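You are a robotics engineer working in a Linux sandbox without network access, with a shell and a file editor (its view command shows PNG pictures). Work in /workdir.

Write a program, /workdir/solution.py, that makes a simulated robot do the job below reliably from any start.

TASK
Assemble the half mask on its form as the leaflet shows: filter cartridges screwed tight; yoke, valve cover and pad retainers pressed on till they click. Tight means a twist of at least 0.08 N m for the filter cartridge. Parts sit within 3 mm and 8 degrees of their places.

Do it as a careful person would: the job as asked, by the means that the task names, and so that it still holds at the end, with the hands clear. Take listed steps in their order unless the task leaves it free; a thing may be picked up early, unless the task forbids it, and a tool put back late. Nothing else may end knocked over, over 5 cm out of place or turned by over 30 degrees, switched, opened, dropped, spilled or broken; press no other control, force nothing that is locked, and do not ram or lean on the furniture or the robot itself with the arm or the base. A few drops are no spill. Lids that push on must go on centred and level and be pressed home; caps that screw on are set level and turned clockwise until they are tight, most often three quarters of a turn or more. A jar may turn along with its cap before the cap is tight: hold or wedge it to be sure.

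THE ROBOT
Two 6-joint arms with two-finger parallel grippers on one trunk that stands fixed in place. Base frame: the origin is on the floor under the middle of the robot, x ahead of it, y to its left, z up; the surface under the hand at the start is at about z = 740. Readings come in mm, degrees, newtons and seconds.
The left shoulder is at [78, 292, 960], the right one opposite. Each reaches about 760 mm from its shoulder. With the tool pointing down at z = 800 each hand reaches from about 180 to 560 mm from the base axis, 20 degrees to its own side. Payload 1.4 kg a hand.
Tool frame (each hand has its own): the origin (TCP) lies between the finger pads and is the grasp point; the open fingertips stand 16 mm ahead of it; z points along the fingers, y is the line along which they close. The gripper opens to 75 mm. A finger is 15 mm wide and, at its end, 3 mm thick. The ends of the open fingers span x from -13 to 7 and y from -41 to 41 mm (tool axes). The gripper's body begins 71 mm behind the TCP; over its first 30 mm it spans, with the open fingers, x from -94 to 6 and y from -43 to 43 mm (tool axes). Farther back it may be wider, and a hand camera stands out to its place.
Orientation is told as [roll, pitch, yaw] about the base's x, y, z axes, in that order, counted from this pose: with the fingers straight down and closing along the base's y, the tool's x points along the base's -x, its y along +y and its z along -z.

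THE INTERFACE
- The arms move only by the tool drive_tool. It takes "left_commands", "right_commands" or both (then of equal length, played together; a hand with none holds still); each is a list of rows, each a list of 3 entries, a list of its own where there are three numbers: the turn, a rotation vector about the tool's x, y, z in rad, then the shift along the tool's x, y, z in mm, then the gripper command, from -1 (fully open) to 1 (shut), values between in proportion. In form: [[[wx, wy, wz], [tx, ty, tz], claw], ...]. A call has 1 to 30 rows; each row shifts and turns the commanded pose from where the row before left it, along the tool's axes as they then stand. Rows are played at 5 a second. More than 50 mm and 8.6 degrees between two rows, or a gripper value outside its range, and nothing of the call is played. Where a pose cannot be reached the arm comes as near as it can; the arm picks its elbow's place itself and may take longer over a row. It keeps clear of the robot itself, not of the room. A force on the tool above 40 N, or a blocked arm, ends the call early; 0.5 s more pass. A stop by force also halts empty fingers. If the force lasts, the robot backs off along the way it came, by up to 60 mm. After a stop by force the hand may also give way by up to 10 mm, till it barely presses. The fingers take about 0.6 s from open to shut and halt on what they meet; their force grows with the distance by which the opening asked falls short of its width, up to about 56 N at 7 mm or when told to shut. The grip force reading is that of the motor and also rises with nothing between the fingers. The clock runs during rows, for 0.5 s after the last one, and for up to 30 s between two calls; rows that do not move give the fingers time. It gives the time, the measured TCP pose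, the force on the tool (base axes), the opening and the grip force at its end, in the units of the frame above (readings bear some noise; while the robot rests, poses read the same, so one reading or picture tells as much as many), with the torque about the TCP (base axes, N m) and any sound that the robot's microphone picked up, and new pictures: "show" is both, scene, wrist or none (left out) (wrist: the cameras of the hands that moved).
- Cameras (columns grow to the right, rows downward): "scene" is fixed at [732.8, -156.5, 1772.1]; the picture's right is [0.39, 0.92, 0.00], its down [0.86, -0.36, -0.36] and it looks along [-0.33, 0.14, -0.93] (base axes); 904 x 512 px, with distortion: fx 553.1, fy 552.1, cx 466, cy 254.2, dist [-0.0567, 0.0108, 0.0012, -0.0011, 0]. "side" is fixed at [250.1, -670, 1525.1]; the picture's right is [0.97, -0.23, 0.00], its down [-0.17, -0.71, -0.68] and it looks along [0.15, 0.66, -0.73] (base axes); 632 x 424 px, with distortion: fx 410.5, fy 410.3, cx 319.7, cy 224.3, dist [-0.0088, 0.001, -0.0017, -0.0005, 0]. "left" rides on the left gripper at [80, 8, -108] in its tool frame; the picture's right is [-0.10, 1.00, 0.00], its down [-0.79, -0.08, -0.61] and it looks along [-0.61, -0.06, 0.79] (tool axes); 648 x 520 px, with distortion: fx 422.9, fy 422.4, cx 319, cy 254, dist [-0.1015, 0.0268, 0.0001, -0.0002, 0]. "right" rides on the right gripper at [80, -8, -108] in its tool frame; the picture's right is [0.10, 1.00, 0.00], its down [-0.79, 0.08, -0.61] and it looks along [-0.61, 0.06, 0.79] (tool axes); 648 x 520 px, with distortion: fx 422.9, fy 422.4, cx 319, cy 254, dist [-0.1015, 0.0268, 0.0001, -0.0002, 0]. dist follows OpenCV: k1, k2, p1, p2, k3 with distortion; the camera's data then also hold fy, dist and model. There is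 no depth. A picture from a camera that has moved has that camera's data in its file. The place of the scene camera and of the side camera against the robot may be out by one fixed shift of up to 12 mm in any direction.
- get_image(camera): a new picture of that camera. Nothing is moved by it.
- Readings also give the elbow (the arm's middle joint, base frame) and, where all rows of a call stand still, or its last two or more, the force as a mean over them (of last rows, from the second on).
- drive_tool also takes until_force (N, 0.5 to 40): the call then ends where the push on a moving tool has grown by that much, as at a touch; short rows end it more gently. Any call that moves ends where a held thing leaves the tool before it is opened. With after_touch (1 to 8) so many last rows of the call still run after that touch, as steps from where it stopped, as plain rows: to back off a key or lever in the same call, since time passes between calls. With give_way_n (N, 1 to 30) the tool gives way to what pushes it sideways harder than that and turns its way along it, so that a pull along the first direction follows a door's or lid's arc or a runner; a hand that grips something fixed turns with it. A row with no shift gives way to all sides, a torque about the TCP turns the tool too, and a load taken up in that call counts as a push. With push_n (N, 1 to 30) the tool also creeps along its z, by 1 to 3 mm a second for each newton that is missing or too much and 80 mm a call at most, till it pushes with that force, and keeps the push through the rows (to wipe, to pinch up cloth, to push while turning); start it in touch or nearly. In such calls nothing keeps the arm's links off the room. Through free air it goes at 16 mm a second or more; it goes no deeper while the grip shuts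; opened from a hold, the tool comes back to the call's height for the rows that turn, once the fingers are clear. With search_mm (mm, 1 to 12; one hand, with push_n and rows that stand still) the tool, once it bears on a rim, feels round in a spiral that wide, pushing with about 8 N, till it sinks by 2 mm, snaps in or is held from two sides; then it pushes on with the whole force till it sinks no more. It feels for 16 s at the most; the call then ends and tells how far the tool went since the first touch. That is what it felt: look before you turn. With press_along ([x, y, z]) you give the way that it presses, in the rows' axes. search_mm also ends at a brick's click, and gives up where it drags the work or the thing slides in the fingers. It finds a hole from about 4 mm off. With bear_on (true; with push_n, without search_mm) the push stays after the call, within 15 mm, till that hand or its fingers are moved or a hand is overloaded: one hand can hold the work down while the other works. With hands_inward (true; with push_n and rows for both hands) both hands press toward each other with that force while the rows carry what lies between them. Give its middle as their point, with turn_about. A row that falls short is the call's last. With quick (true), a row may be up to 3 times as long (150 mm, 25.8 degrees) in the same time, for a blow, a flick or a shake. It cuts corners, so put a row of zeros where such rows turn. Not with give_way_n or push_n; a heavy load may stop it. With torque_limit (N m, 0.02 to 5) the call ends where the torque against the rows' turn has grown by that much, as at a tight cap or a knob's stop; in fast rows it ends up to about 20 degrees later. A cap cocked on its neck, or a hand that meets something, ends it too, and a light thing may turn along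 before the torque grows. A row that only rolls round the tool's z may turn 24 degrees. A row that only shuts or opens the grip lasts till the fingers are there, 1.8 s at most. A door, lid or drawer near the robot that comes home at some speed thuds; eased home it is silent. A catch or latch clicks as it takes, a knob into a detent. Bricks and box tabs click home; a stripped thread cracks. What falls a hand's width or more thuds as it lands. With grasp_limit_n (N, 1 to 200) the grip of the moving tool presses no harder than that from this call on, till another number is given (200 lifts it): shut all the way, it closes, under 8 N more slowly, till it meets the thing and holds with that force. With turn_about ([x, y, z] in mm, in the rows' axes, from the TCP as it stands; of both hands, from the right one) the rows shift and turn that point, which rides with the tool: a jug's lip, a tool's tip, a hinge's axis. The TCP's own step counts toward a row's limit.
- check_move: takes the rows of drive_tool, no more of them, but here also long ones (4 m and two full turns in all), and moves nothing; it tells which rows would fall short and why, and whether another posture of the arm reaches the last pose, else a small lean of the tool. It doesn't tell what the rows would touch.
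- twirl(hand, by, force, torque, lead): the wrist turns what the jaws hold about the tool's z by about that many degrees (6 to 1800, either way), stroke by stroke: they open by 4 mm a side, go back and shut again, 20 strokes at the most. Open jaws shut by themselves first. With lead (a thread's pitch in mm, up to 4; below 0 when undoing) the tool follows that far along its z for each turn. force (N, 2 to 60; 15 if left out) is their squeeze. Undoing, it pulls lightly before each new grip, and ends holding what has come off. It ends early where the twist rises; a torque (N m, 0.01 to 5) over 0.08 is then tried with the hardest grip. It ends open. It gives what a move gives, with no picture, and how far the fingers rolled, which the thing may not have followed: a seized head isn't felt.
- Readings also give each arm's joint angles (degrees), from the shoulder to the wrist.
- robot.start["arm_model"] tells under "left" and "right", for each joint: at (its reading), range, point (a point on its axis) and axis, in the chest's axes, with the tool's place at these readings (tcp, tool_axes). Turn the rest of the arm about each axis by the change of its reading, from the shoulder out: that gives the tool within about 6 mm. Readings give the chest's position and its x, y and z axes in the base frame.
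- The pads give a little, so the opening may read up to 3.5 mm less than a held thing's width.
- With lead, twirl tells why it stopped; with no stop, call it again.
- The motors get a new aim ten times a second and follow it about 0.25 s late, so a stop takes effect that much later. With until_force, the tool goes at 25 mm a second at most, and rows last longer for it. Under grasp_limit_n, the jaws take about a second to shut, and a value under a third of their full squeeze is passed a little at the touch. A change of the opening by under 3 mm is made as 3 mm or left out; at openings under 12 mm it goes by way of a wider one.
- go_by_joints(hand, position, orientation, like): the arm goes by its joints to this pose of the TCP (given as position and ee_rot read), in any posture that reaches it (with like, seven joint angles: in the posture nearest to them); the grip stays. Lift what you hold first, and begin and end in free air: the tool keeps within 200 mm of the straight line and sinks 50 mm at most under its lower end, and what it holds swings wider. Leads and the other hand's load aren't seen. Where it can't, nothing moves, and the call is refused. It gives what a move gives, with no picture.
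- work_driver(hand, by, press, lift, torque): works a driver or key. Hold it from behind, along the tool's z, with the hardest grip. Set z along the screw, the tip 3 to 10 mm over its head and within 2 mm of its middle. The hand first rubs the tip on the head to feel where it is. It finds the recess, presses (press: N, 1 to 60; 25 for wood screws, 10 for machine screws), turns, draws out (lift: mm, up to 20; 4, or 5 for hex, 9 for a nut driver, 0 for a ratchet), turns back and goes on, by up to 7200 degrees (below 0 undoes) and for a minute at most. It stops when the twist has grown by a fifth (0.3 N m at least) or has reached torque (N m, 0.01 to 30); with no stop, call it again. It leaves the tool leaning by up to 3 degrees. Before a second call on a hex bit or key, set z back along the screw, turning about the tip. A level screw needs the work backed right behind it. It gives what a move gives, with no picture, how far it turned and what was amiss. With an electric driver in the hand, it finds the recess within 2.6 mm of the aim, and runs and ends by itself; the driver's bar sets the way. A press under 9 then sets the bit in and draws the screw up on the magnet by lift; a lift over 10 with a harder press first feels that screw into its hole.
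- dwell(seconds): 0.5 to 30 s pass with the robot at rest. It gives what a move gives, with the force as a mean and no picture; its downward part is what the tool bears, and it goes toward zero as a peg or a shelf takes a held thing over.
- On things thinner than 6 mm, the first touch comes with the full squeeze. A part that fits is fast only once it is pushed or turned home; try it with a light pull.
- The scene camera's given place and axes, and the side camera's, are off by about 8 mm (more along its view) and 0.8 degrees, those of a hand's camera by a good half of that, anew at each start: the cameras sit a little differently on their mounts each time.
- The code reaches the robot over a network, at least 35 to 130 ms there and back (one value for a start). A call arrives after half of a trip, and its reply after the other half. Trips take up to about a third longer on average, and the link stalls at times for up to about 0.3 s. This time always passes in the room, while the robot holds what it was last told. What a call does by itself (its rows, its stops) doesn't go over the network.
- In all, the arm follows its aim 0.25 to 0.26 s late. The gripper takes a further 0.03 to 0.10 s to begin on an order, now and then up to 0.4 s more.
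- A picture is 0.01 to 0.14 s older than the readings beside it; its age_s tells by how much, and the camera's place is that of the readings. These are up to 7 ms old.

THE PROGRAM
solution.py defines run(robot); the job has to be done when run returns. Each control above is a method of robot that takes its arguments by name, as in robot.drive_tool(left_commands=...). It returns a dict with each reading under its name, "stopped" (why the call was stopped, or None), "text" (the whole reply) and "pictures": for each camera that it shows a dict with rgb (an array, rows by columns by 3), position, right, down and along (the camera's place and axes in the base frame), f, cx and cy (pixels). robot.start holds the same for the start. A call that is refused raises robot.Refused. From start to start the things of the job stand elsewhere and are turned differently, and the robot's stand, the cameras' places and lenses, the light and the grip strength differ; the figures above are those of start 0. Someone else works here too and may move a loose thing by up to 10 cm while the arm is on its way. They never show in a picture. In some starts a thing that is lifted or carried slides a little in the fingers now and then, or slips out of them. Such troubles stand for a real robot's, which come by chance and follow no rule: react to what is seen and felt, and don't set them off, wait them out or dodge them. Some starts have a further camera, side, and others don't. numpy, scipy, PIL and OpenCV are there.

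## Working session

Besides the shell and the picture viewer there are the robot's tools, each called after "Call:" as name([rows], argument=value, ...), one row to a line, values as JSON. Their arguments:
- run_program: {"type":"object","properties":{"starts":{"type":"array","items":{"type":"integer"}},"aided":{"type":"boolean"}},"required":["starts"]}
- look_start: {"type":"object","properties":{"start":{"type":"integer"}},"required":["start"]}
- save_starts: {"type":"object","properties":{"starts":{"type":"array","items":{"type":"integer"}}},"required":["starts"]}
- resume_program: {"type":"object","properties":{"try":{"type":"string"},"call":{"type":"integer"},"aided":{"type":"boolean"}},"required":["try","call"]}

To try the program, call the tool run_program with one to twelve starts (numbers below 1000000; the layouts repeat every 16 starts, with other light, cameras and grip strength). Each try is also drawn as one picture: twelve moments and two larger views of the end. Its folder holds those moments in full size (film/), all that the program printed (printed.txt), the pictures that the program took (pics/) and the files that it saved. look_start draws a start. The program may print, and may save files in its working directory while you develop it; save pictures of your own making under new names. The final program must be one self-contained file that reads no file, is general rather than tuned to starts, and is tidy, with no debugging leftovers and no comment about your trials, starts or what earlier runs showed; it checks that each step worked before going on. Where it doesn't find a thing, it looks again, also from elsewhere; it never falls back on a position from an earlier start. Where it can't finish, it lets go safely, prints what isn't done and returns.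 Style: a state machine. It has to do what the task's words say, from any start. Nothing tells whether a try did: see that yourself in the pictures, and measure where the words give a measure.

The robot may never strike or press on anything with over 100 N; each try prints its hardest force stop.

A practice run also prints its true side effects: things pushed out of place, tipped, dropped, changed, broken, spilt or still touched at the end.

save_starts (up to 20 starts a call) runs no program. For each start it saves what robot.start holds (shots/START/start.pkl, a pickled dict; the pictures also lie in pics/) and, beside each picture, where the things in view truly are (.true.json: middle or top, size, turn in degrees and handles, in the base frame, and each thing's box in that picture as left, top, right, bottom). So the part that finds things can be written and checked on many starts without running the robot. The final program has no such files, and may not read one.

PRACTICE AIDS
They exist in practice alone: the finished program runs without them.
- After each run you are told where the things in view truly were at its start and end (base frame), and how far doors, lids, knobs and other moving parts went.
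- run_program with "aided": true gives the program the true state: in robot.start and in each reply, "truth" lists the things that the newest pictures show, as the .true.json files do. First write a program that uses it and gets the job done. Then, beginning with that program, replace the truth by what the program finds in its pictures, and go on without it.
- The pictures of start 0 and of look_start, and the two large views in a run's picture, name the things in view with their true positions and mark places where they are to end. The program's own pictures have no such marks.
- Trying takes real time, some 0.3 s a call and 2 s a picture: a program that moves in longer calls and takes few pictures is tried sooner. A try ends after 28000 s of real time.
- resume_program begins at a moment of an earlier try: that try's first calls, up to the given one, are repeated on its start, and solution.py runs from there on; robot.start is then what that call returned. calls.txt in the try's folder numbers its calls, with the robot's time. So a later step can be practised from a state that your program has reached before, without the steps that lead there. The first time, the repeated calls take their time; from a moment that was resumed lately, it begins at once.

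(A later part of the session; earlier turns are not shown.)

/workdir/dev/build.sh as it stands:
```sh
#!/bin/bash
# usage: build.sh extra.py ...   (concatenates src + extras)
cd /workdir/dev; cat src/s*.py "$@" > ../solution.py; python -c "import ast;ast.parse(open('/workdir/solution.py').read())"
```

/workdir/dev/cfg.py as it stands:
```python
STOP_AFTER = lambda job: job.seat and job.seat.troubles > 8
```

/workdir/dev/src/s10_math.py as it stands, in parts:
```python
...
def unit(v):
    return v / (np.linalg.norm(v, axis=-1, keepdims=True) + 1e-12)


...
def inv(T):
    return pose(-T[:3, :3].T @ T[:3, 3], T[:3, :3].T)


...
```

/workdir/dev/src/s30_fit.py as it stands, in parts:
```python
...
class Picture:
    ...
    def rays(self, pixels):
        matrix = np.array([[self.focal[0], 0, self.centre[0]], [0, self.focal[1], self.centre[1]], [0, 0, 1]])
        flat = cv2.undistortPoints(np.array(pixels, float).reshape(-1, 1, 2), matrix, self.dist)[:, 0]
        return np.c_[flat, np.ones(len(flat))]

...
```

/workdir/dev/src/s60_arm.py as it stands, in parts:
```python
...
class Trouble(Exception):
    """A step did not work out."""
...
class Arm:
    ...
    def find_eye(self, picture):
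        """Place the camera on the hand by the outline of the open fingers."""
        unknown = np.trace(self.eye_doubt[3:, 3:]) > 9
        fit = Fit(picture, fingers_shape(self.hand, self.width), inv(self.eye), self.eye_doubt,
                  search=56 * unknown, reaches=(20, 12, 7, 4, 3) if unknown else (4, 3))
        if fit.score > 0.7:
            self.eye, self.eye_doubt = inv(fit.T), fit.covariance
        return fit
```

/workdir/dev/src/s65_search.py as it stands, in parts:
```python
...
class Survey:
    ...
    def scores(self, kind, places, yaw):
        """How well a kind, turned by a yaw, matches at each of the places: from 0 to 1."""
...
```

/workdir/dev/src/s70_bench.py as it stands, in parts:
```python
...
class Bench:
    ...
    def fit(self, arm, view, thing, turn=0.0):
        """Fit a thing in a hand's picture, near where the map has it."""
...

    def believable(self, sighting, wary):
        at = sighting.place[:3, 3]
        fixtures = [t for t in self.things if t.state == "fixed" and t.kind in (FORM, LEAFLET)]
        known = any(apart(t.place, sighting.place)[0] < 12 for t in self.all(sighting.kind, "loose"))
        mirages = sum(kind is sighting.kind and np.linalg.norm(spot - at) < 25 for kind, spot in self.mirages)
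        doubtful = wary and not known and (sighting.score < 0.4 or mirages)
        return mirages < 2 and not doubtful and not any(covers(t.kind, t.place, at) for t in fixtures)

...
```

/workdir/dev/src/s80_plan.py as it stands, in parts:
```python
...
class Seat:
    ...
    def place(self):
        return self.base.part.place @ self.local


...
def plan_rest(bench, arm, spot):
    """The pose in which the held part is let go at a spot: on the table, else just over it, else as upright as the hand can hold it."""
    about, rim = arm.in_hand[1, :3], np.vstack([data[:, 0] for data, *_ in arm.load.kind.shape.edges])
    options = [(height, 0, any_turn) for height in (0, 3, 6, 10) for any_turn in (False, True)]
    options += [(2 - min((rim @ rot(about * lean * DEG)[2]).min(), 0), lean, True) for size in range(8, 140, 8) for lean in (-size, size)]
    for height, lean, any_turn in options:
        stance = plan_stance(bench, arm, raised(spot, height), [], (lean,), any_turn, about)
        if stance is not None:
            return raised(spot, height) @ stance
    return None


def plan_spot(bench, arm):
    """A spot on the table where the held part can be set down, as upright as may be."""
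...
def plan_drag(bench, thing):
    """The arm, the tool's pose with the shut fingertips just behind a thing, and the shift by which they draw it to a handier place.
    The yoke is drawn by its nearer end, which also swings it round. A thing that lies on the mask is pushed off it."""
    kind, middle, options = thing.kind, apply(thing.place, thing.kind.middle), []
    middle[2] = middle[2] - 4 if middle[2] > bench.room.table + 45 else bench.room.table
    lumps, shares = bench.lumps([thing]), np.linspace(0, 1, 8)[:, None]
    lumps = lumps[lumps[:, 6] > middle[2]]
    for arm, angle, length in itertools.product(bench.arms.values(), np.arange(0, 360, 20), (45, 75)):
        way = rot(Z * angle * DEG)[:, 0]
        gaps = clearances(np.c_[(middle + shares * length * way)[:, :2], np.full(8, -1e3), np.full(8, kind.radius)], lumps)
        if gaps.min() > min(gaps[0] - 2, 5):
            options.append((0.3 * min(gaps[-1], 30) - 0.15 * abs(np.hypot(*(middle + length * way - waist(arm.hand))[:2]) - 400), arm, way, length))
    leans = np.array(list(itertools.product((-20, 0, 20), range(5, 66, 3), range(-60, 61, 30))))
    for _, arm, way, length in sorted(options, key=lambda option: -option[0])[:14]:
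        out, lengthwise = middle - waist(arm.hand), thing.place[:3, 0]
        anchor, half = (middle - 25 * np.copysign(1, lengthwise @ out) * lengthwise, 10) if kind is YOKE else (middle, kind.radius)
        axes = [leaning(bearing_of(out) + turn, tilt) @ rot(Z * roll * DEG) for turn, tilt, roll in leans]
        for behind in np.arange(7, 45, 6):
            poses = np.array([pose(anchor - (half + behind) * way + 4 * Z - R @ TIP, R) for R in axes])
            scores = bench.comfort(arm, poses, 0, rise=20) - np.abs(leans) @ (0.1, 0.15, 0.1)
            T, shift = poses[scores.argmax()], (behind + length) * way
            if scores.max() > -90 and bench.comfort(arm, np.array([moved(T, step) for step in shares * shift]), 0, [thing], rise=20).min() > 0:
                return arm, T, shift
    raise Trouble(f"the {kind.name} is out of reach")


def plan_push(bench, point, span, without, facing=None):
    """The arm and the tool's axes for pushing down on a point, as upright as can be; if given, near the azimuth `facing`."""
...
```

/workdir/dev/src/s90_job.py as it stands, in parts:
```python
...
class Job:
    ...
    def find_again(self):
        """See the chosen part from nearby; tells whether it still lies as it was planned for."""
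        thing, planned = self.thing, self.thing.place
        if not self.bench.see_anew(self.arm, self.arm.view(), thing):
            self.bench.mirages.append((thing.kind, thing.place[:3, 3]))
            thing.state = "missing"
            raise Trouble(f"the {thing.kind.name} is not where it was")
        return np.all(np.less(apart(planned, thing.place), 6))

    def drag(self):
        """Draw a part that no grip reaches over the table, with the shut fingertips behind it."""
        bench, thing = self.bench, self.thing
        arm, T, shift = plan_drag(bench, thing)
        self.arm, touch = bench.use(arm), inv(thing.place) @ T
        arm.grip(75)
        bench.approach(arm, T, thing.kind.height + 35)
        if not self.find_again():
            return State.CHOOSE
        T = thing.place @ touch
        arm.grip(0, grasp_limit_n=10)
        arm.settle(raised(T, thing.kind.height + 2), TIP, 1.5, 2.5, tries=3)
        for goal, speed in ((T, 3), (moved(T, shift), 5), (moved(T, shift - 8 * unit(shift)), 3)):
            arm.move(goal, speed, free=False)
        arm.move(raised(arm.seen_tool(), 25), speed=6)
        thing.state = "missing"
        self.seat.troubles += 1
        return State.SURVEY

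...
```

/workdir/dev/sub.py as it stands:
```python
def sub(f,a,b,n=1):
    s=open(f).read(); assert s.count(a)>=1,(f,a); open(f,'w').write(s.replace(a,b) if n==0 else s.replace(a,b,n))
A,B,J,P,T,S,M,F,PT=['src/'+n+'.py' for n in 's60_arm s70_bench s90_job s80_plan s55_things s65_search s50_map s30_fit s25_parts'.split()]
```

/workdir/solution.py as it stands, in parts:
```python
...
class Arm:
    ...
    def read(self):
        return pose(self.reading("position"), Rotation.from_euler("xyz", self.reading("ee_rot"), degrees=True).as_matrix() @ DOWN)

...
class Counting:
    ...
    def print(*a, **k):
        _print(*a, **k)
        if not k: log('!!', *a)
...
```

```bash
cd /workdir/dev; python - <<'E'
from sub import *
sub(P,'''    The yoke is drawn by its nearer end, which also swings it round. A thing that lies on the mask is pushed off it."""''','''    The yoke is drawn by its nearer end, which also swings it round. A thing that lies on the mask is pushed off it.
    Gives None if no fingertip gets behind it."""''')
sub(P,'''    raise Trouble(f"the {kind.name} is out of reach")


def plan_push''','''    return None


def plan_push''')
sub(J,'''            self.bench.mirages.append((thing.kind, thing.place[:3, 3]))
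            thing.state = "missing"
            raise''','''            self.bench.disbelieve(thing)
            raise''')
sub(J,'''        arm, T, shift = plan_drag(bench, thing)
''','''        plan = plan_drag(bench, thing)
        if plan is None:
            bench.disbelieve(thing)
            raise Trouble(f"the {thing.kind.name} seems to be out of reach")
        arm, T, shift = plan
''')
sub(B,'''    def believable(self, sighting, wary):''','''    def disbelieve(self, thing):
        """Give up a thing's place: what was sighted there may be something else."""
        self.mirages.append((thing.kind, thing.place[:3, 3]))
        thing.state = "missing"

    def believable(self, sighting, wary):''')
E
cat src/s10_math.py | sed -n 40,90p; cat src/s20_shape.py src/s25_parts.py
```

```text
    return pose(-T[:3, :3].T @ T[:3, 3], T[:3, :3].T)


def apply(T, points):
    return np.asarray(points, float) @ T[:3, :3].T + T[:3, 3]


def moved(T, shift):
    return pose(T[:3, 3] + shift, T[:3, :3])


def turned(T, vector, about):
    R = rot(vector)
    return pose(about + R @ (T[:3, 3] - about), R @ T[:3, :3])


def yaw_of(T):
    return np.arctan2(T[1, 0] - T[0, 1], T[0, 0] + T[1, 1]) / DEG


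def bearing_of(v):
    return np.arctan2(v[1], v[0]) / DEG


def lean_of(T):
    return np.arccos(np.clip(T[2, 2], -1, 1)) / DEG


def wrap(angle, period=360.0):
    return (angle + period / 2) % period - period / 2


def skew(v):
    return np.array([[0, -v[2], v[1]], [v[2], 0, -v[0]], [-v[1], v[0], 0]])


def nearest_rotation(matrix):
    u, _, vt = np.linalg.svd(matrix)
    return u @ vt


def swing(a, b):
    """Rotation vector of the shortest turn from direction a to direction b."""
    axis = np.cross(a, b)
    return unit(axis) * np.arctan2(np.linalg.norm(axis), a @ b)


# ---------------------------------------------------------------- edge models

# How the colour changes on leaving a material across its outline (weights on R, G, B).
HUES = {
    "any": (0, 0, 0),
    "dark": (0.33, 0.33, 0.33),
    "light": (-0.33, -0.33, -0.33),
    "yellow": (-0.4, -0.3, 0.9),
    "orange": (-0.9, 0.3, 0.5),
    "blue": (1.1, 0.0, -0.9),
    "teal": (1.3, -0.3, -0.9),
    "magenta": (-0.5, 1.1, -0.3),
    "wood": (-0.9, 0.1, 0.7),
    "grey": (-1.0, 2.0, -1.0),
}
HUE_NAMES = list(HUES)
HUE_WEIGHTS = np.array(list(HUES.values()), np.float32)


class Shape:
    """A rigid body as sharp edges, curved surfaces (for outlines) and solids (for hiding)."""

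    def __init__(self):
        self.edges, self.surfaces, self.solids = [], [], []

    def edge(self, points, tangents, face_a, face_b, hue, out=None, weight=1.0):
        """An edge between two faces; with `out` its hue holds even where both faces show."""
        painted = out is not None
        columns = [points, tangents, face_a, face_b, out if painted else np.add(face_a, face_b)]
        columns = [np.broadcast_to(np.asarray(c, float), np.shape(points)) for c in columns]
        self.edges.append((np.stack(columns, 1), HUE_NAMES.index(hue), painted, weight))

    def ring(self, radius, z, face_a, face_b, hue, at=(0, 0), out=None, weight=1.0):
        """A level circle; its faces and `out` are given as (radial, upward) directions."""
        angle = np.linspace(0, 2 * np.pi, max(12, int(radius * 3.2)), endpoint=False)
        radial = np.c_[np.cos(angle), np.sin(angle), 0 * angle]
        a, b, out = [d and unit(radial * d[0] + Z * d[1]) for d in (face_a, face_b, out)]
        self.edge(radial * radius + (*at, z), np.cross(Z, radial), a, b, hue, out, weight)

    def line(self, start, end, face_a, face_b, hue, out=None, weight=1.0, step=1.8):
        start, end = np.array(start, float), np.array(end, float)
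        n = max(2, int(np.linalg.norm(end - start) / step))
        points = start + (end - start) * (np.arange(n)[:, None] + 0.75) / (n + 0.5)
        self.edge(points, unit(end - start), face_a, face_b, hue, out, weight)

    def surface(self, grid, hue, weight=1.0):
        """A smooth surface as closed rings, from the bottom up, each anticlockwise."""
        around = np.roll(grid, -1, 1) - np.roll(grid, 1, 1)
        normals = unit(np.cross(around, np.gradient(grid, axis=0)))
        self.surfaces.append((grid, normals, HUE_NAMES.index(hue), weight))

    def wall(self, radius, z0, z1, hue, at=(0, 0), weight=1.0):
        angle = np.linspace(0, 2 * np.pi, 72, endpoint=False)
        heights = np.linspace(z0 + 0.6, z1 - 0.6, max(2, int((z1 - z0) / 1.6)))
        x, y = at[0] + radius * np.cos(angle), at[1] + radius * np.sin(angle)
        self.surface(np.array([np.c_[x, y, 0 * x + z] for z in heights]), hue, weight)

    def tube(self, outer, z0, z1, at=(0, 0), inner=0.0):
        def inside(p):
            r = np.hypot(p[..., 0] - at[0], p[..., 1] - at[1])
            return (r < outer - 0.25) & (r >= inner + 0.25 * (inner > 0)) & (p[..., 2] > z0 + 0.25) & (p[..., 2] < z1 - 0.25)
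        self.solids.append(inside)

    def block(self, low, high):
        low, high = np.add(low, 0.25), np.add(high, -0.25)
        self.solids.append(lambda p: ((p > low) & (p < high)).all(-1))

    def box(self, low, high, hue, weight=1.0, step=1.8, solid=True):
        ends = np.array([low, high], float)
        for k in range(3):
            i, j = (k + 1) % 3, (k + 2) % 3
            for a, b in itertools.product((0, 1), repeat=2):
                line = ends.copy()
                line[:, i], line[:, j] = ends[a, i], ends[b, j]
                faces = np.eye(3)[i] * (2 * a - 1), np.eye(3)[j] * (2 * b - 1)
                self.line(*line, *faces, hue, weight=weight, step=step)
        if solid:
            self.block(low, high)

    def squashed(self, along, share):
        """This shape, shrunk to `share` of its size along a direction."""
        shape, M = Shape(), np.eye(3) + (share - 1) * np.outer(along, along)
        back = np.linalg.inv(M)
        shape.solids = [lambda p, inside=inside: inside(p @ back) for inside in self.solids]
        shape.edges = [(np.concatenate([data[:, :1] @ M, unit(data[:, 1:2] @ M), unit(data[:, 2:] @ back)], 1), *rest) for data, *rest in self.edges]
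        shape.surfaces = [(grid @ M, unit(normals @ back), *rest) for grid, normals, *rest in self.surfaces]
        return shape

    def hides(self, points, eye, reach=np.geomspace(0.7, 130, 44)):
        """Which of the points this shape hides from the eye (with a negative reach: lies behind)."""
        samples = points[:, None] + unit(eye - points)[:, None] * reach[:, None]
        hidden = np.zeros(len(points), bool)
        for inside in self.solids:
            hidden[~hidden] = inside(samples[~hidden]).any(1)
        return hidden

    def seen_from(self, eye):
        """Visible edge points: places, outward normals across the view, hues and weights."""
        found = []
        for data, hue, painted, weight in self.edges:
            point, tangent, face_a, face_b, out = data.transpose(1, 0, 2)
            view = unit(eye - point)
            a, b = (face_a * view).sum(1), (face_b * view).sum(1)
            normal = np.cross(tangent, view)
            keep = (np.maximum(a, b) > 0.03) & (np.linalg.norm(normal, axis=1) > 0.15)
            normal = unit(normal) * np.sign((normal * out).sum(1))[:, None]
            outline = painted | (np.minimum(a, b) < 0)
            weights = weight * np.where(outline, 1.0, (0.25 if hue else 0.5) * (np.minimum(a, b) > 0.15))
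            if hue and not painted:
                backed = outline & self.hides(point + 0.7 * normal, eye, -np.geomspace(1.5, 90, 24))
                outline, weights = outline & ~backed, np.where(backed, 0.3, 1.0) * weights
            keep &= weights > 0
            found.append((point[keep], normal[keep], (hue * outline)[keep], weights[keep]))
        for grid, normals, hue, weight in self.surfaces:
            facing = (normals * (eye - grid)).sum(-1)
            for axis in (0, 1):
                after = np.roll(facing, -1, axis)
                crossing = facing * after < 0
                if axis == 0:
                    crossing[-1] = False
                share = (facing[crossing] / (facing - after)[crossing])[:, None]
                point, normal = [v[crossing] * (1 - share) + np.roll(v, -1, axis)[crossing] * share for v in (grid, normals)]
                n = len(point)
                found.append((point, unit(normal), np.full(n, hue), np.full(n, weight)))
        columns = [np.concatenate(c) for c in zip(*found)]
        shown = ~self.hides(columns[0], eye)
        return [c[shown] for c in columns]



# ---------------------------------------------------------------- the parts (origin under the middle, mm)

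PORTS = {"left": (2.0, 40.0), "right": (2.0, -40.0), "chin": (-40.0, 0.0)}
LUG = (41.0, 0.0)
PLATE = np.array([95.0, 85.0, 10.0])
UPSLOPE = np.array([0.485, 0.0, 0.875])


def egg(length, width):
    t = np.linspace(0, 2 * np.pi, 96, endpoint=False)
    return np.c_[length * np.cos(t), width * np.sin(t) * (1 - 0.258 * np.cos(t))]


def loft(shape, base, scales, heights):
    """Adds a solid whose sections are scaled copies of `base`, and gives its rings."""
    angles, radii = np.arctan2(base[:, 1], base[:, 0]), np.hypot(*base.T)

    def inside(p):
        limit = np.interp(np.arctan2(p[..., 1], p[..., 0]), angles, radii, period=2 * np.pi)
        return np.hypot(p[..., 0], p[..., 1]) < limit * np.interp(p[..., 2] + 0.5, heights, scales, left=0, right=0) - 0.6

    shape.solids.append(inside)
    return np.array([np.c_[base * k, np.full(len(base), z)] for k, z in zip(scales, heights)])


def dome(shape, base, foot, height, squareness):
    t = np.linspace(0, 1.45, 16)
    return loft(shape, base, np.cos(t) ** squareness[0], foot + height * np.sin(t) ** squareness[1])


def seam(shape, ring, hue, out):
    tangents = unit(np.roll(ring, -1, 0) - np.roll(ring, 1, 0))
    face = unit(np.cross(tangents, Z) + 0.12 * Z)
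    shape.edge(ring, tangents, face, face, hue, out)


def facepiece_shape():
    shape, base, u = Shape(), egg(67.2, 57.16), np.linspace(0, 1, 14)
    skirt = loft(shape, base, 1 - 0.112 * u + 0.11 * u * (1 - u), 40.7 * u)
    shape.surface(skirt[1:], "teal")
    seam(shape, skirt[-1], "teal", Z)
    shape.surface(dome(shape, 0.888 * base, 40.7, 14.45, (0.3, 1.15)), "any", weight=0.4)
    for at in PORTS.values():
        shape.tube(19, 30, 58.4, at)
        shape.tube(15, 40, 62.6, at)
        shape.tube(15, 40, 66.4, at, inner=11.2)
        shape.ring(9.48, 62.6, (0, 1), (0, 1), "dark", at, out=(1, 0))
        shape.ring(11.2, 66.63, (0, 1), (-1, 0), "dark", at, out=(1, 0))
        shape.ring(15, 66.4, (0, 1), (1, 0), "any", at)
        shape.ring(18.97, 58.4, (0, 1), (1, 0), "any", at)
        shape.wall(15.03, 62, 66, "any", at)
        shape.wall(19, 46, 58.4, "any", at)
        for (along, across), end, side in itertools.product(((X, Y), (Y, X)), (-1, 1), (-1, 1)):
            middle = np.array([*at, 62.64]) + across * side * 1.24
            shape.line(middle + along * end * 2.3, middle + along * end * 9, Z, Z, "dark", out=-across * side)
    shape.box((LUG[0] - 3.26, -7.73, 45), (LUG[0] + 3.26, 7.73, 62.1), "any", weight=1.5)
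    return shape


def form_shape():
    shape = Shape()
    shape.box((-94.8, -85, 0.6), (94.8, 85, PLATE[2]), "dark", step=2.5)
    rings = dome(shape, egg(61.8, 51.4) + (0.6, 0), PLATE[2], 35.5, (0.39, 0.73))
    shape.surface(rings, "wood")
    seam(shape, rings[0], "wood", -Z)
    return shape


def leaflet_shape():
    """A card that leans back from its lower edge."""
    shape, face = Shape(), np.cross(UPSLOPE, Y)
    shape.line(-210 * Y, 210 * Y, face, face, "grey", out=-UPSLOPE, step=6)
    for side in (-Y, Y):
        shape.line(210 * side, 210 * side + 200 * UPSLOPE, face, face, "any", out=side, step=6)
    return shape


def valve_shape(hue):
    shape = Shape()
    shape.tube(10.4, 0, 0.9)
    shape.tube(4.35, 0, 15.05)
    shape.ring(10.4, 0, (1, 0), (0, -1), hue)
    shape.ring(10.4, 0.9, (1, 0), (0, 1), hue)
    shape.wall(4.45, 3, 14.5, "any")
    shape.ring(4.16, 15.05, (1, 0), (0, 1), "any")
    return shape


def can_shape(radius, height, bevel, hue, rings=()):
    shape = Shape()
    shape.tube(radius, 0, height - bevel)
    shape.wall(radius, 0, height - 2 * bevel, hue)
    shape.ring(radius, 0, (1, 0), (0, -1), hue)
    shape.ring(radius - bevel, height - bevel, (1, 0), (0, 1), hue)
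    for inner in rings:
        shape.ring(inner, height, (0, 1), (0, 1), "any", out=(1, 0), weight=0.5)
    return shape


def cartridge_shape():
    shape = Shape()
    shape.tube(18, 0, 11)
    shape.tube(26, 10.2, 31.7)
    shape.tube(28.3, 25, 30)
    shape.tube(26, 10.2, 35.6, inner=22.7)
    shape.ring(20.88, 31.65, (0, 1), (0, 1), "dark", out=(1, 0))
    shape.ring(22.64, 35.8, (0, 1), (-1, 0), "dark", out=(1, 0))
    shape.ring(25.98, 35.8, (0, 1), (1, 0), "any")
    shape.ring(28.7, 30.6, (0, 1), (1, 0), "grey", weight=0.4)
    shape.ring(26, 12.45, (1, 0), (1, 0), "magenta", out=(0, -1))
    shape.ring(26, 23.35, (1, 0), (1, 0), "magenta", out=(0, 1))
    shape.wall(26.1, 12.45, 23.35, "magenta")
    shape.ring(26.1, 10.2, (1, 0), (0, -1), "any", weight=0.5)
    shape.ring(17.95, 0, (1, 0), (0, -1), "any", weight=0.4)
    return shape


def yoke_shape():
    shape = Shape()
    for middle, half, hole, foot in ((0, (12.1, 7.33), (8.4, 3.76), 0), (-41, (5, 9.92), (1.94, 6.95), 2.3), (41, (5, 9.92), (1.94, 6.95), 2.3)):
        low, high = (middle - half[0], -half[1], foot), (middle + half[0], half[1], 12.05)
        shape.box(low, high, "dark")
        corners = [np.array([middle + i * hole[0], j * hole[1], 12.05]) for i, j in ((-1, -1), (1, -1), (1, 1), (-1, 1))]
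        for a, b in zip(corners, corners[1:] + corners[:1]):
            inward = np.cross(Z, unit(b - a))
            shape.line(a, b, Z, inward, "light", out=inward, weight=0.7)
    for end, side, (z, face) in itertools.product((-1, 1), (-1, 1), ((2.7, -Z), (12.0, Z))):
        shape.line((12.1 * end, 5.74 * side, z), (36 * end, 5.74 * side, z), side * Y, face, "dark")
    shape.block((-37, -5.74, 2.7), (37, 5.74, 12))
    return shape


# ---------------------------------------------------------------- the hand (tool frame, mm)

SIDE = {"left": 1.0, "right": -1.0}
TIP = np.array([7.0, 0.0, 16.0])


def finger_corners(width, side):
    """A finger's corners: outer edge from the base to the tip, then the pad's far edge back to the base."""
    corners = np.array([[7, 24.1, -60], [7.08, 24.08, -51], [7, 7.39, -10.66], [7, 2.69, 16],
                        [7, -0.2, 16], [-6.4, -0.14, 16], [-62.15, 2.26, -50], [-70, 3, -60], [7, 2.7, -60]])
    corners[:, 1] = side * (width / 2 + corners[:, 1])
    return corners


def fingers_shape(hand, width):
    """The outline of the open fingers, by which a hand's camera finds its own place."""
    shape = Shape()
    for side in (-1, 1):
        c = finger_corners(width, side)
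        for a, b, share, out in ((2, 1, 0.8, Y), (3, 2, 1, Y), (4, 5, 1, -Y), (5, 6, 0.6, -Y)):
            shape.line(c[a], c[a] + share * (c[b] - c[a]), X, X, "dark", out=out * side, step=1.2)
        shape.line(c[3], c[4], X, X, "dark", out=Z)
    carrier = [(6.5, SIDE[hand] * (width / 2 - inward), -62.08) for inward in (33, 20)]
    shape.line(*carrier, X, X, "dark", out=Z, step=1.2)
    return shape
```

```bash
cd /workdir/dev; cat src/s30_fit.py src/s40_kinematics.py src/s50_map.py
```

```text
# ---------------------------------------------------------------- pictures and model fitting

class Picture:
    """One picture with its camera; `pose` is the camera's given place in the base frame."""

    def __init__(self, data):
        self.rgb = cv2.GaussianBlur(data["rgb"].astype(np.float32), (0, 0), 0.6)
        self.focal = np.array([data["f"], data.get("fy", data["f"])], float)
        self.centre = np.array([data["cx"], data["cy"]], float)
        self.dist = np.array(data.get("dist", np.zeros(5)), float)
        self.pose = pose(data["position"], nearest_rotation(np.array([data["right"], data["down"], data["along"]], float).T))
        self.size = np.array(self.rgb.shape[1::-1])
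        self.blocked = np.zeros(self.rgb.shape[:2], np.uint8)
        self.tool = None

    def project(self, points):
        """Pixels of points in the camera's frame."""
        k1, k2, p1, p2, k3 = self.dist
        x, y = (np.clip(points[..., i] / np.maximum(points[..., 2], 1.0), -3, 3) for i in (0, 1))
        r2 = x * x + y * y
        bend = np.minimum(r2, 1.5)
        radial = 1 + bend * (k1 + bend * (k2 + bend * k3))
        u = x * radial + 2 * p1 * x * y + p2 * (r2 + 2 * x * x)
        v = y * radial + 2 * p2 * x * y + p1 * (r2 + 2 * y * y)
        return np.stack([u, v], -1) * self.focal + self.centre

    def rays(self, pixels):
        matrix = np.array([[self.focal[0], 0, self.centre[0]], [0, self.focal[1], self.centre[1]], [0, 0, 1]])
        flat = cv2.undistortPoints(np.array(pixels, float).reshape(-1, 1, 2), matrix, self.dist)[:, 0]
        return np.c_[flat, np.ones(len(flat))]

    def sample(self, pixels, image=None):
        pixels = pixels.astype(np.float32)
        return cv2.remap(self.rgb if image is None else image, pixels[..., 0], pixels[..., 1],
                         cv2.INTER_LINEAR, borderMode=cv2.BORDER_REPLICATE)

    def mask_hand(self, eye, width):
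        """Mark what the hand covers; `eye` is the camera's pose in the tool frame."""
        self.tool, patches = eye, [[(6.5, y, z) for y, z in ((-75, -62), (75, -62), (75, -105), (-75, -105))]]
        for side in (-1, 1):
            corners = finger_corners(width, side)
            patches += [corners[[0, 1, 2, 3, 4, 8]], corners[4:], corners[:8]]
        for corners in patches:
            border = np.concatenate([np.linspace(a, b, 8) for a, b in zip(corners, np.roll(corners, -1, 0))])
            cv2.fillPoly(self.blocked, [np.rint(self.project(apply(inv(eye), border))).astype(np.int32)], 1)
        self.blocked = cv2.dilate(self.blocked, np.ones((7, 7), np.uint8))

    def mask_balls(self, balls):
        """Mark what spheres (x, y, z, radius; base frame) cover."""
        seen = apply(inv(self.pose), balls[:, :3])
        for (u, v), (x, y, z), radius in zip(self.project(seen), seen, balls[:, 3]):
            if z > radius:
                cv2.circle(self.blocked, (int(u), int(v)), int(radius * self.focal[0] / z * np.sqrt(np.hypot(np.hypot(x, y), z) / z)), 1, -1)

    def shows(self, points):
        """Which points (camera frame) lie in the picture and are not behind the hand."""
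        pixels = self.project(points)
        inside = ((pixels > 3) & (pixels < self.size - 4)).all(-1) & (points[..., 2] > 20)
        u, v = np.moveaxis(np.clip(pixels, 0, self.size - 1).astype(int), -1, 0)
        in_front = self.tool is not None and apply(self.tool, points)[..., 0] > TIP[0] + 3
        return inside & ((self.blocked[v, u] == 0) | in_front)


class Outline:
    """The edge points of a shape at pose T (camera frame) that a picture should show."""

    def __init__(self, picture, shape, T, hiders=(), most=900):
        points, normals, hues, weights = shape.seen_from(inv(T)[:3, 3])
        seen = apply(T, points)
        pixels = picture.project(seen)
        keep = picture.shows(seen)
        for other, place in hiders:
            back = inv(place)
            keep[keep] = ~other.hides(apply(back, seen[keep]), back[:3, 3], np.arange(1.0, 150, 2.0))
        keep = np.flatnonzero(keep)
        keep = keep[np.linspace(0, len(keep) - 1, min(most, len(keep))).astype(int)]
        self.points, self.pixels, self.hues, self.weights = (v[keep] for v in (points, pixels, hues, weights))
        seen, normals = seen[keep], normals[keep] @ T[:3, :3].T
        along = unit(picture.project(seen + 0.1 * unit(np.cross(normals, seen))) - self.pixels)
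        across = along[:, ::-1] * (1, -1)
        self.across = across * np.sign((across * (picture.project(seen + 0.1 * normals) - self.pixels)).sum(1))[:, None]
        self.along = along


def contrast(slope, level, hues):
    """Edge strength (about 0 to 1) from colour slopes across an edge and the local brightness."""
    weights = HUE_WEIGHTS[hues].reshape((len(hues),) + (1,) * (slope.ndim - 2) + (3,))
    plain = 0.5 * np.sqrt((slope ** 2).mean(-1))
    strength = np.where(weights.any(-1), (slope * weights).sum(-1), plain)
    return strength, np.clip(np.tanh(strength / (0.06 * (level + 25))), 0, 1)


def edge_candidates(picture, outline, reach, count=4):
    """For each outline point the best few edges across it: offsets (px) and strengths."""
    steps = np.arange(-reach - 1, reach + 1.01, 0.5)
    line = outline.pixels[:, None] + outline.across[:, None] * steps[:, None]
    colour = sum(picture.sample(line + outline.along[:, None] * t) for t in (-1.3, 0, 1.3)) / 3
    level = ndimage.uniform_filter1d(colour.mean(-1), 9, axis=1)[:, 1:-1]
    raw, strength = contrast(colour[:, 2:] - colour[:, :-2], level, outline.hues)
    before, here, after = raw[:, :-2], raw[:, 1:-1], raw[:, 2:]
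    strength = strength[:, 1:-1] * ((here > before) & (here >= after))
    offsets = steps[2:-2] + 0.25 * (after - before) / np.maximum(2 * here - before - after, 1e-3) * (strength > 0)
    best = np.argsort(-strength * np.exp(-0.5 * (offsets / reach) ** 2), axis=1)[:, :count]
    return np.take_along_axis(offsets, best, 1), np.take_along_axis(strength, best, 1)


def best_shift(picture, outline, reach):
    """The picture shift (px) that lays an outline best on the edges, and its score."""
    stride = 2 if reach > 12 else 1
    smooth = cv2.GaussianBlur(picture.rgb, (0, 0), 0.6 * stride)
    slopes = np.dstack([cv2.Sobel(smooth, cv2.CV_32F, *d, scale=1 / 8) for d in ((1, 0), (0, 1))] + [smooth.mean(-1)])
    slopes[picture.blocked > 0, :6] = 0
    grid = np.arange(-reach, reach + 1, stride)
    shifts = np.stack(np.meshgrid(grid, grid), -1).reshape(-1, 2)
    pick = np.linspace(0, len(outline.pixels) - 1, min(260, len(outline.pixels))).astype(int)
    u, v = np.moveaxis(np.clip(np.rint(outline.pixels[pick, None]).astype(int) + shifts, 0, picture.size - 1), -1, 0)
    local, across = slopes[v, u], outline.across[pick, None, :].astype(np.float32)
    slope = local[..., :3] * across[..., :1] + local[..., 3:6] * across[..., 1:]
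    sideways = np.abs(local[..., :3] * across[..., 1:] - local[..., 3:6] * across[..., :1]).mean(-1)
    straight = 1 / (1 + (2 * sideways / (np.abs(slope).mean(-1) + 0.5)) ** 2)
    weights = outline.weights[pick] * np.where(outline.hues[pick] > 0, 1.0, 0.5)
    scores = weights @ (contrast(slope, local[..., 6], outline.hues[pick])[1] * straight) / weights.sum()
    scores *= 1 - 0.1 * (shifts ** 2).sum(1) / reach ** 2
    return shifts[scores.argmax()], scores.max()


def spread(T, shift=(0, 0, 0), turn=(0, 0, 0), camera_shift=0.0, camera_turn=0.0):
    """Covariance of a pose T (camera frame): its own play (mm, degrees, own axes) and the camera's."""
    own = np.kron(np.eye(2), T[:3, :3]) * np.r_[np.multiply(turn, np.ones(3)) * DEG, np.multiply(shift, np.ones(3))]
    camera = np.block([[np.eye(3) * camera_turn * DEG, np.zeros((3, 3))],
                       [-skew(T[:3, 3]) * camera_turn * DEG, np.eye(3) * camera_shift]])
    return own @ own.T + camera @ camera.T + np.diag([1e-8] * 3 + [1e-4] * 3)


def difference(T, T0):
    return np.r_[rotvec(T[:3, :3] @ T0[:3, :3].T), T[:3, 3] - T0[:3, 3]]


def stepped(T, step):
    return pose(T[:3, 3] + step[3:], rot(step[:3]) @ T[:3, :3])


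def pixel_jacobian(picture, T, points):
    seen = apply(T, points)
    flat = np.stack([picture.project(seen + 0.05 * e) - picture.project(seen - 0.05 * e) for e in np.eye(3)], -1) * 10
    return np.concatenate([np.cross((seen - T[:3, 3])[:, None], flat), flat], -1)


class Fit:
    """A shape laid on a picture: pose T in the camera's frame, its covariance, and how well it fits."""

    def __init__(self, picture, shape, guess, covariance, search=0, hiders=(), start=None, reaches=(7, 4, 3)):
        self.T, self.covariance, self.score, self.count = guess if start is None else start, covariance, 0.0, 0
        prior = np.linalg.inv(covariance)
        if search:
            outline = Outline(picture, shape, self.T, hiders)
            if len(outline.points) < 12:
                return
            shift, _ = best_shift(picture, outline, search)
            J = pixel_jacobian(picture, self.T, outline.points).reshape(-1, 6)
            weight = 2.0 / len(outline.points)
            self.T = stepped(self.T, np.linalg.solve(weight * J.T @ J + prior, weight * J.T @ np.tile(shift, len(J) // 2)))
        for reach in reaches:
            outline = Outline(picture, shape, self.T, hiders)
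            if len(outline.points) < 12:
                self.score = 0.0
                return
            offsets, strengths = edge_candidates(picture, outline, reach)
            J = (pixel_jacobian(picture, self.T, outline.points) * outline.across[..., None]).sum(1)
            error, step = difference(self.T, guess), np.zeros(6)
            for width in np.geomspace(reach * 0.45, max(0.6, reach * 0.2), 7):
                miss = offsets - (J @ step)[:, None]
                belief = strengths ** 2 * np.exp(-0.5 * (miss / width) ** 2)
                belief /= belief.sum(1, keepdims=True) + 0.06
                weight = outline.weights * belief.sum(1) / (6 * width ** 2)
                pull = outline.weights * (belief * miss).sum(1) / (6 * width ** 2)
                information = (J.T * weight) @ J + prior
                step += np.linalg.solve(information, J.T @ pull - prior @ (error + step))
            self.T = stepped(self.T, step)
        miss = offsets - (J @ step)[:, None]
        self.hits = (np.minimum(strengths * 2.5, 1) * np.exp(-0.5 * (miss / 0.9) ** 2)).max(1)
        self.outline, self.count = outline, len(self.hits)
        self.score = float(np.average(self.hits, weights=outline.weights))
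        self.covariance = np.linalg.inv(information)
        self.surprise = float(np.sqrt((error + step) @ prior @ (error + step)))



# ---------------------------------------------------------------- arm geometry

LIMITS = np.array([[-148, 173], [-88, 118], [31, 175], [-88, 88], [2, 178], [-118, 118]], float)
STIFFNESS = np.array([80.0, 80, 80, 10, 10, 10])  # N m / rad
UPPER_ARM, FOREARM, ELBOW_OFFSET, WRIST, HAND, TCP_OFFSET = 264.0, 245.0, 60.0, 73.9, 166.4, 44.0


def waist(hand):
    return np.array([60.0, 300.0 * SIDE[hand], 960.0])


def chain(hand, q):
    """Tool pose at joint angles q (degrees), with each joint's axis and a point on it."""
    s, (a, b, c, d, e, f) = SIDE[hand], np.multiply(q, DEG)
    out, normal = np.array([np.cos(a), -s * np.sin(a), 0]), np.array([s * np.sin(a), np.cos(a), 0])

    def link(angle):
        return out * np.sin(angle) + Z * np.cos(angle)

    shoulder = waist(hand) + 20 * out
    elbow = shoulder + UPPER_ARM * link(b)
    wrist = elbow + FOREARM * link(b + c) + ELBOW_OFFSET * link(b + c - np.pi / 2)
    ahead, back = link(b + c + d), link(b + c + d + np.pi / 2)
    palm = wrist + WRIST * ahead
    z = ahead * np.sin(e) - s * normal * np.cos(e)
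    x = back * np.cos(f) - s * np.cross(z, back) * np.sin(f)
    T = pose(palm + HAND * z + TCP_OFFSET * x, np.c_[x, np.cross(z, x), z])
    return T, np.array([-s * Z, normal, normal, normal, -s * back, -s * z]), np.array([waist(hand), shoulder, elbow, wrist, palm, palm])


def joints_for(hand, T):
    """Joint angles for tool poses (any leading shape); NaN where the arm is too short."""
    s, x, z = SIDE[hand], T[..., :3, 0], T[..., :3, 2]
    palm = T[..., :3, 3] - TCP_OFFSET * x - HAND * z - waist(hand)
    bearing = np.arctan2(palm[..., 1], palm[..., 0])
    out = np.stack([np.cos(bearing), np.sin(bearing), 0 * bearing], -1)
    tilt = np.arctan2((z * out).sum(-1), -z[..., 2])
    sideways = np.arcsin(np.clip(z[..., 1] * out[..., 0] - z[..., 0] * out[..., 1], -1, 1))
    r, h = np.hypot(palm[..., 0], palm[..., 1]) - WRIST * np.sin(tilt) - 20, palm[..., 2] + WRIST * np.cos(tilt)
    lower = np.hypot(FOREARM, ELBOW_OFFSET)
    cosine = (r * r + h * h - UPPER_ARM ** 2 - lower ** 2) / (2 * UPPER_ARM * lower)
    bend = np.where(cosine < 1, np.arccos(np.clip(cosine, -1, 1)), np.nan)
    shoulder = np.arctan2(r, h) - np.arctan2(lower * np.sin(bend), UPPER_ARM + lower * np.cos(bend))
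    elbow = bend + np.arctan2(ELBOW_OFFSET, FOREARM)
    back = -out * np.cos(tilt)[..., None] - Z * np.sin(tilt)[..., None]
    roll = np.arctan2((np.cross(back, x) * z).sum(-1), (back * x).sum(-1))
    return np.stack([-s * bearing, shoulder, elbow, np.pi - tilt - shoulder - elbow, np.pi / 2 + s * sideways, -s * roll], -1) / DEG


def slack(q):
    """Degrees to the nearest joint limit; negative where a pose is out of reach. The elbow's count less, as a straight arm is unsteady."""
    return np.nan_to_num(np.minimum(q - LIMITS[:, 0], LIMITS[:, 1] - q) * (1, 1, 0.65, 1, 1, 1), nan=-99).min(-1)


# ---------------------------------------------------------------- what is known about the room and the arms

class Map:
    """A Kalman filter over the arms' joint offsets, the table's height, the scene camera's error and the places of standing things."""

    OFFSETS = {"left": slice(0, 6), "right": slice(6, 12)}
    SCENE = slice(13, 19)
    SAG = np.array([0, 0.12, 0.04, 1.0, 0.8, 0]) / 100
    PLAY = np.array([0.2, 0.14, 0.14, 0.2, 0.2, 0.25])

    def __init__(self):
        self.state = np.r_[np.tile([0, -1.0, 0, -0.2, 0, 0], 2), 740.0, np.zeros(6)]
        self.cover = np.diag(np.r_[np.tile([1.0, 1.2, 1.3, 1.8, 1.6, 2.2], 2), 2.5, np.repeat((0.7 * DEG, 9), 3)] ** 2)
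        self.vantages = {}

    @property
    def table(self):
        return self.state[12]

    def joint_error(self, hand, q):
        """True minus read joint angles: fixed offsets, and the sag under the hand's weight."""
        T, axes, points = chain(hand, q)
        levers = (axes * np.cross(apply(T, (-35, 0, -120)) - points, -Z)).sum(1)
        return self.state[self.OFFSETS[hand]] + self.SAG * levers

    def add(self):
        """Room for one more thing: x, y, height over the table, yaw."""
        self.state, self.cover = np.pad(self.state, (0, 4)), np.pad(self.cover, (0, 4))
        return slice(len(self.state) - 4, len(self.state))

    def put(self, slot, T, doubt):
        self.state[slot] = (*T[:2, 3], T[2, 3] - self.table, yaw_of(T))
        self.cover[slot], self.cover[:, slot] = 0, 0
        self.cover[slot, slot] = np.diag(np.square(doubt))

    def tie_to_scene(self, slot, camera):
        """A place read from the scene camera's picture shares that camera's error."""
        ray = self.place(slot)[:3, 3] - camera[:3, 3]
        slopes = np.eye(len(self.state))
        slopes[slot, self.SCENE][:2] = (np.eye(3) - np.outer(ray, Z) / ray[2])[:2] @ np.c_[-skew(ray), np.eye(3)]
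        self.cover = slopes @ self.cover @ slopes.T

    def loosen(self, slot, doubt):
        self.cover[slot, slot] += np.diag(np.square(doubt))

    def place(self, slot):
        x, y, lift, yaw = self.state[slot]
        return upright((x, y, self.table + lift), yaw)

    def camera(self, view):
        """Where a hand's camera truly was for a picture."""
        return chain(view.hand, view.q + self.joint_error(view.hand, view.q))[0] @ view.tool

    def predict(self, view, slot):
        """A thing's pose in a hand camera's frame, its covariance, and its slopes against the state."""
        tool, axes, points = chain(view.hand, view.q + self.joint_error(view.hand, view.q))
        back, place = inv(tool @ view.tool), self.place(slot)
        R, T = back[:3, :3], back @ place
        H = np.zeros((6, len(self.state)))
        joints = -DEG * np.vstack([R @ axes.T, R @ np.cross(axes, place[:3, 3] - points).T])
        H[:, self.OFFSETS[view.hand]] = joints
        H[3:, 12] = R @ Z
        H[:, slot] = np.block([[np.zeros((3, 3)), DEG * R[:, 2:]], [R, np.zeros((3, 1))]])
        noise = (joints * self.PLAY) @ (joints * self.PLAY).T + spread(T, 0.3, (0.2, 0.2, 0.1), 0.5, 0.15)
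        return T, H @ self.cover @ H.T + noise, H

    def learn(self, view, slot, fit):
        """Take in a fit, unless it is one more of a well known thing from the same place."""
        if np.linalg.norm(view.pose[:3, 3] - self.vantages.get(slot.start, 0)) < 30 and self.cover[slot, slot][0, 0] < 4:
            return
        self.vantages[slot.start] = view.pose[:3, 3]
        T, S, H = self.predict(view, slot)
        gain = self.cover @ H.T @ np.linalg.inv(S)
        self.state += gain @ difference(fit.T, T)
        self.cover -= gain @ (S - fit.covariance) @ gain.T
```

```bash
cd /workdir/dev; ./build.sh; python - <<'E'
import ast,re
src=open('/workdir/solution.py').read(); tree=ast.parse(src)
for n in ast.walk(tree):
    if isinstance(n,(ast.FunctionDef,ast.ClassDef)) and len(re.findall(r'\b%s\b'%n.name,src))<2: print('def',n.name)
    if isinstance(n,ast.Attribute) and isinstance(n.ctx,ast.Store) and not any(isinstance(m,ast.Attribute) and m.attr==n.attr and isinstance(m.ctx,ast.Load) for m in ast.walk(tree)): print('attr',n.attr)
    if isinstance(n,ast.Name) and isinstance(n.ctx,ast.Store) and n.id.isupper() and len(re.findall(r'\b%s\b'%n.id,src))<2: print('const',n.id)
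for f in ast.walk(tree):
    if isinstance(f,ast.FunctionDef):
        st={n.id for n in ast.walk(f) if isinstance(n,ast.Name) and isinstance(n.ctx,ast.Store)}|{a.arg for a in f.args.args}; ld={n.id for n in ast.walk(f) if isinstance(n,ast.Name) and isinstance(n.ctx,ast.Load)}
        if st-ld-{'_','self'}: print(f.name,st-ld)
print(max(map(len,src.split('\n'))), sum(len(l)>150 for l in src.split('\n')))
E
grep -n "\.rays\|\.hits\|\.outline\b" src/* | head; grep -n '"light"\|"paper"\|"white"' src/* | wc -l
```

```text
def swing
def run
def rays
def calibrate
def choose
def drag
def fetch
def stage
def offer
def inspect
def retake
def screw
def recover
def finish
attr outline
161 7
src/s30_fit.py:182:        self.hits = (np.minimum(strengths * 2.5, 1) * np.exp(-0.5 * (miss / 0.9) ** 2)).max(1)
src/s30_fit.py:183:        self.outline, self.count = outline, len(self.hits)
src/s30_fit.py:184:        self.score = float(np.average(self.hits, weights=outline.weights))
6
```

```bash
cd /workdir/dev; python - <<'E'
from sub import *
sub('src/s10_math.py','''

def swing(a, b):
    """Rotation vector of the shortest turn from direction a to direction b."""
    axis = np.cross(a, b)
    return unit(axis) * np.arctan2(np.linalg.norm(axis), a @ b)
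''','')
sub(F,'''    def rays(self, pixels):
        matrix = np.array([[self.focal[0], 0, self.centre[0]], [0, self.focal[1], self.centre[1]], [0, 0, 1]])
        flat = cv2.undistortPoints(np.array(pixels, float).reshape(-1, 1, 2), matrix, self.dist)[:, 0]
        return np.c_[flat, np.ones(len(flat))]

''','')
sub(F,'lays an outline best on the edges, and its score."""','lays an outline best on the edges."""')
sub(F,'return shifts[scores.argmax()], scores.max()','return shifts[scores.argmax()]')
sub(F,'shift, _ = best_shift','shift = best_shift')
sub(A,'''            self.eye, self.eye_doubt = inv(fit.T), fit.covariance
        return fit
''','''            self.eye, self.eye_doubt = inv(fit.T), fit.covariance
''')
E
grep -n "find_eye\|swing(" src/* dbg.py; ./build.sh dbg.py cfg.py; cp -r src bak/src_060
```

```text
src/s60_arm.py:259:            self.find_eye(picture)
src/s60_arm.py:263:    def find_eye(self, picture):
```

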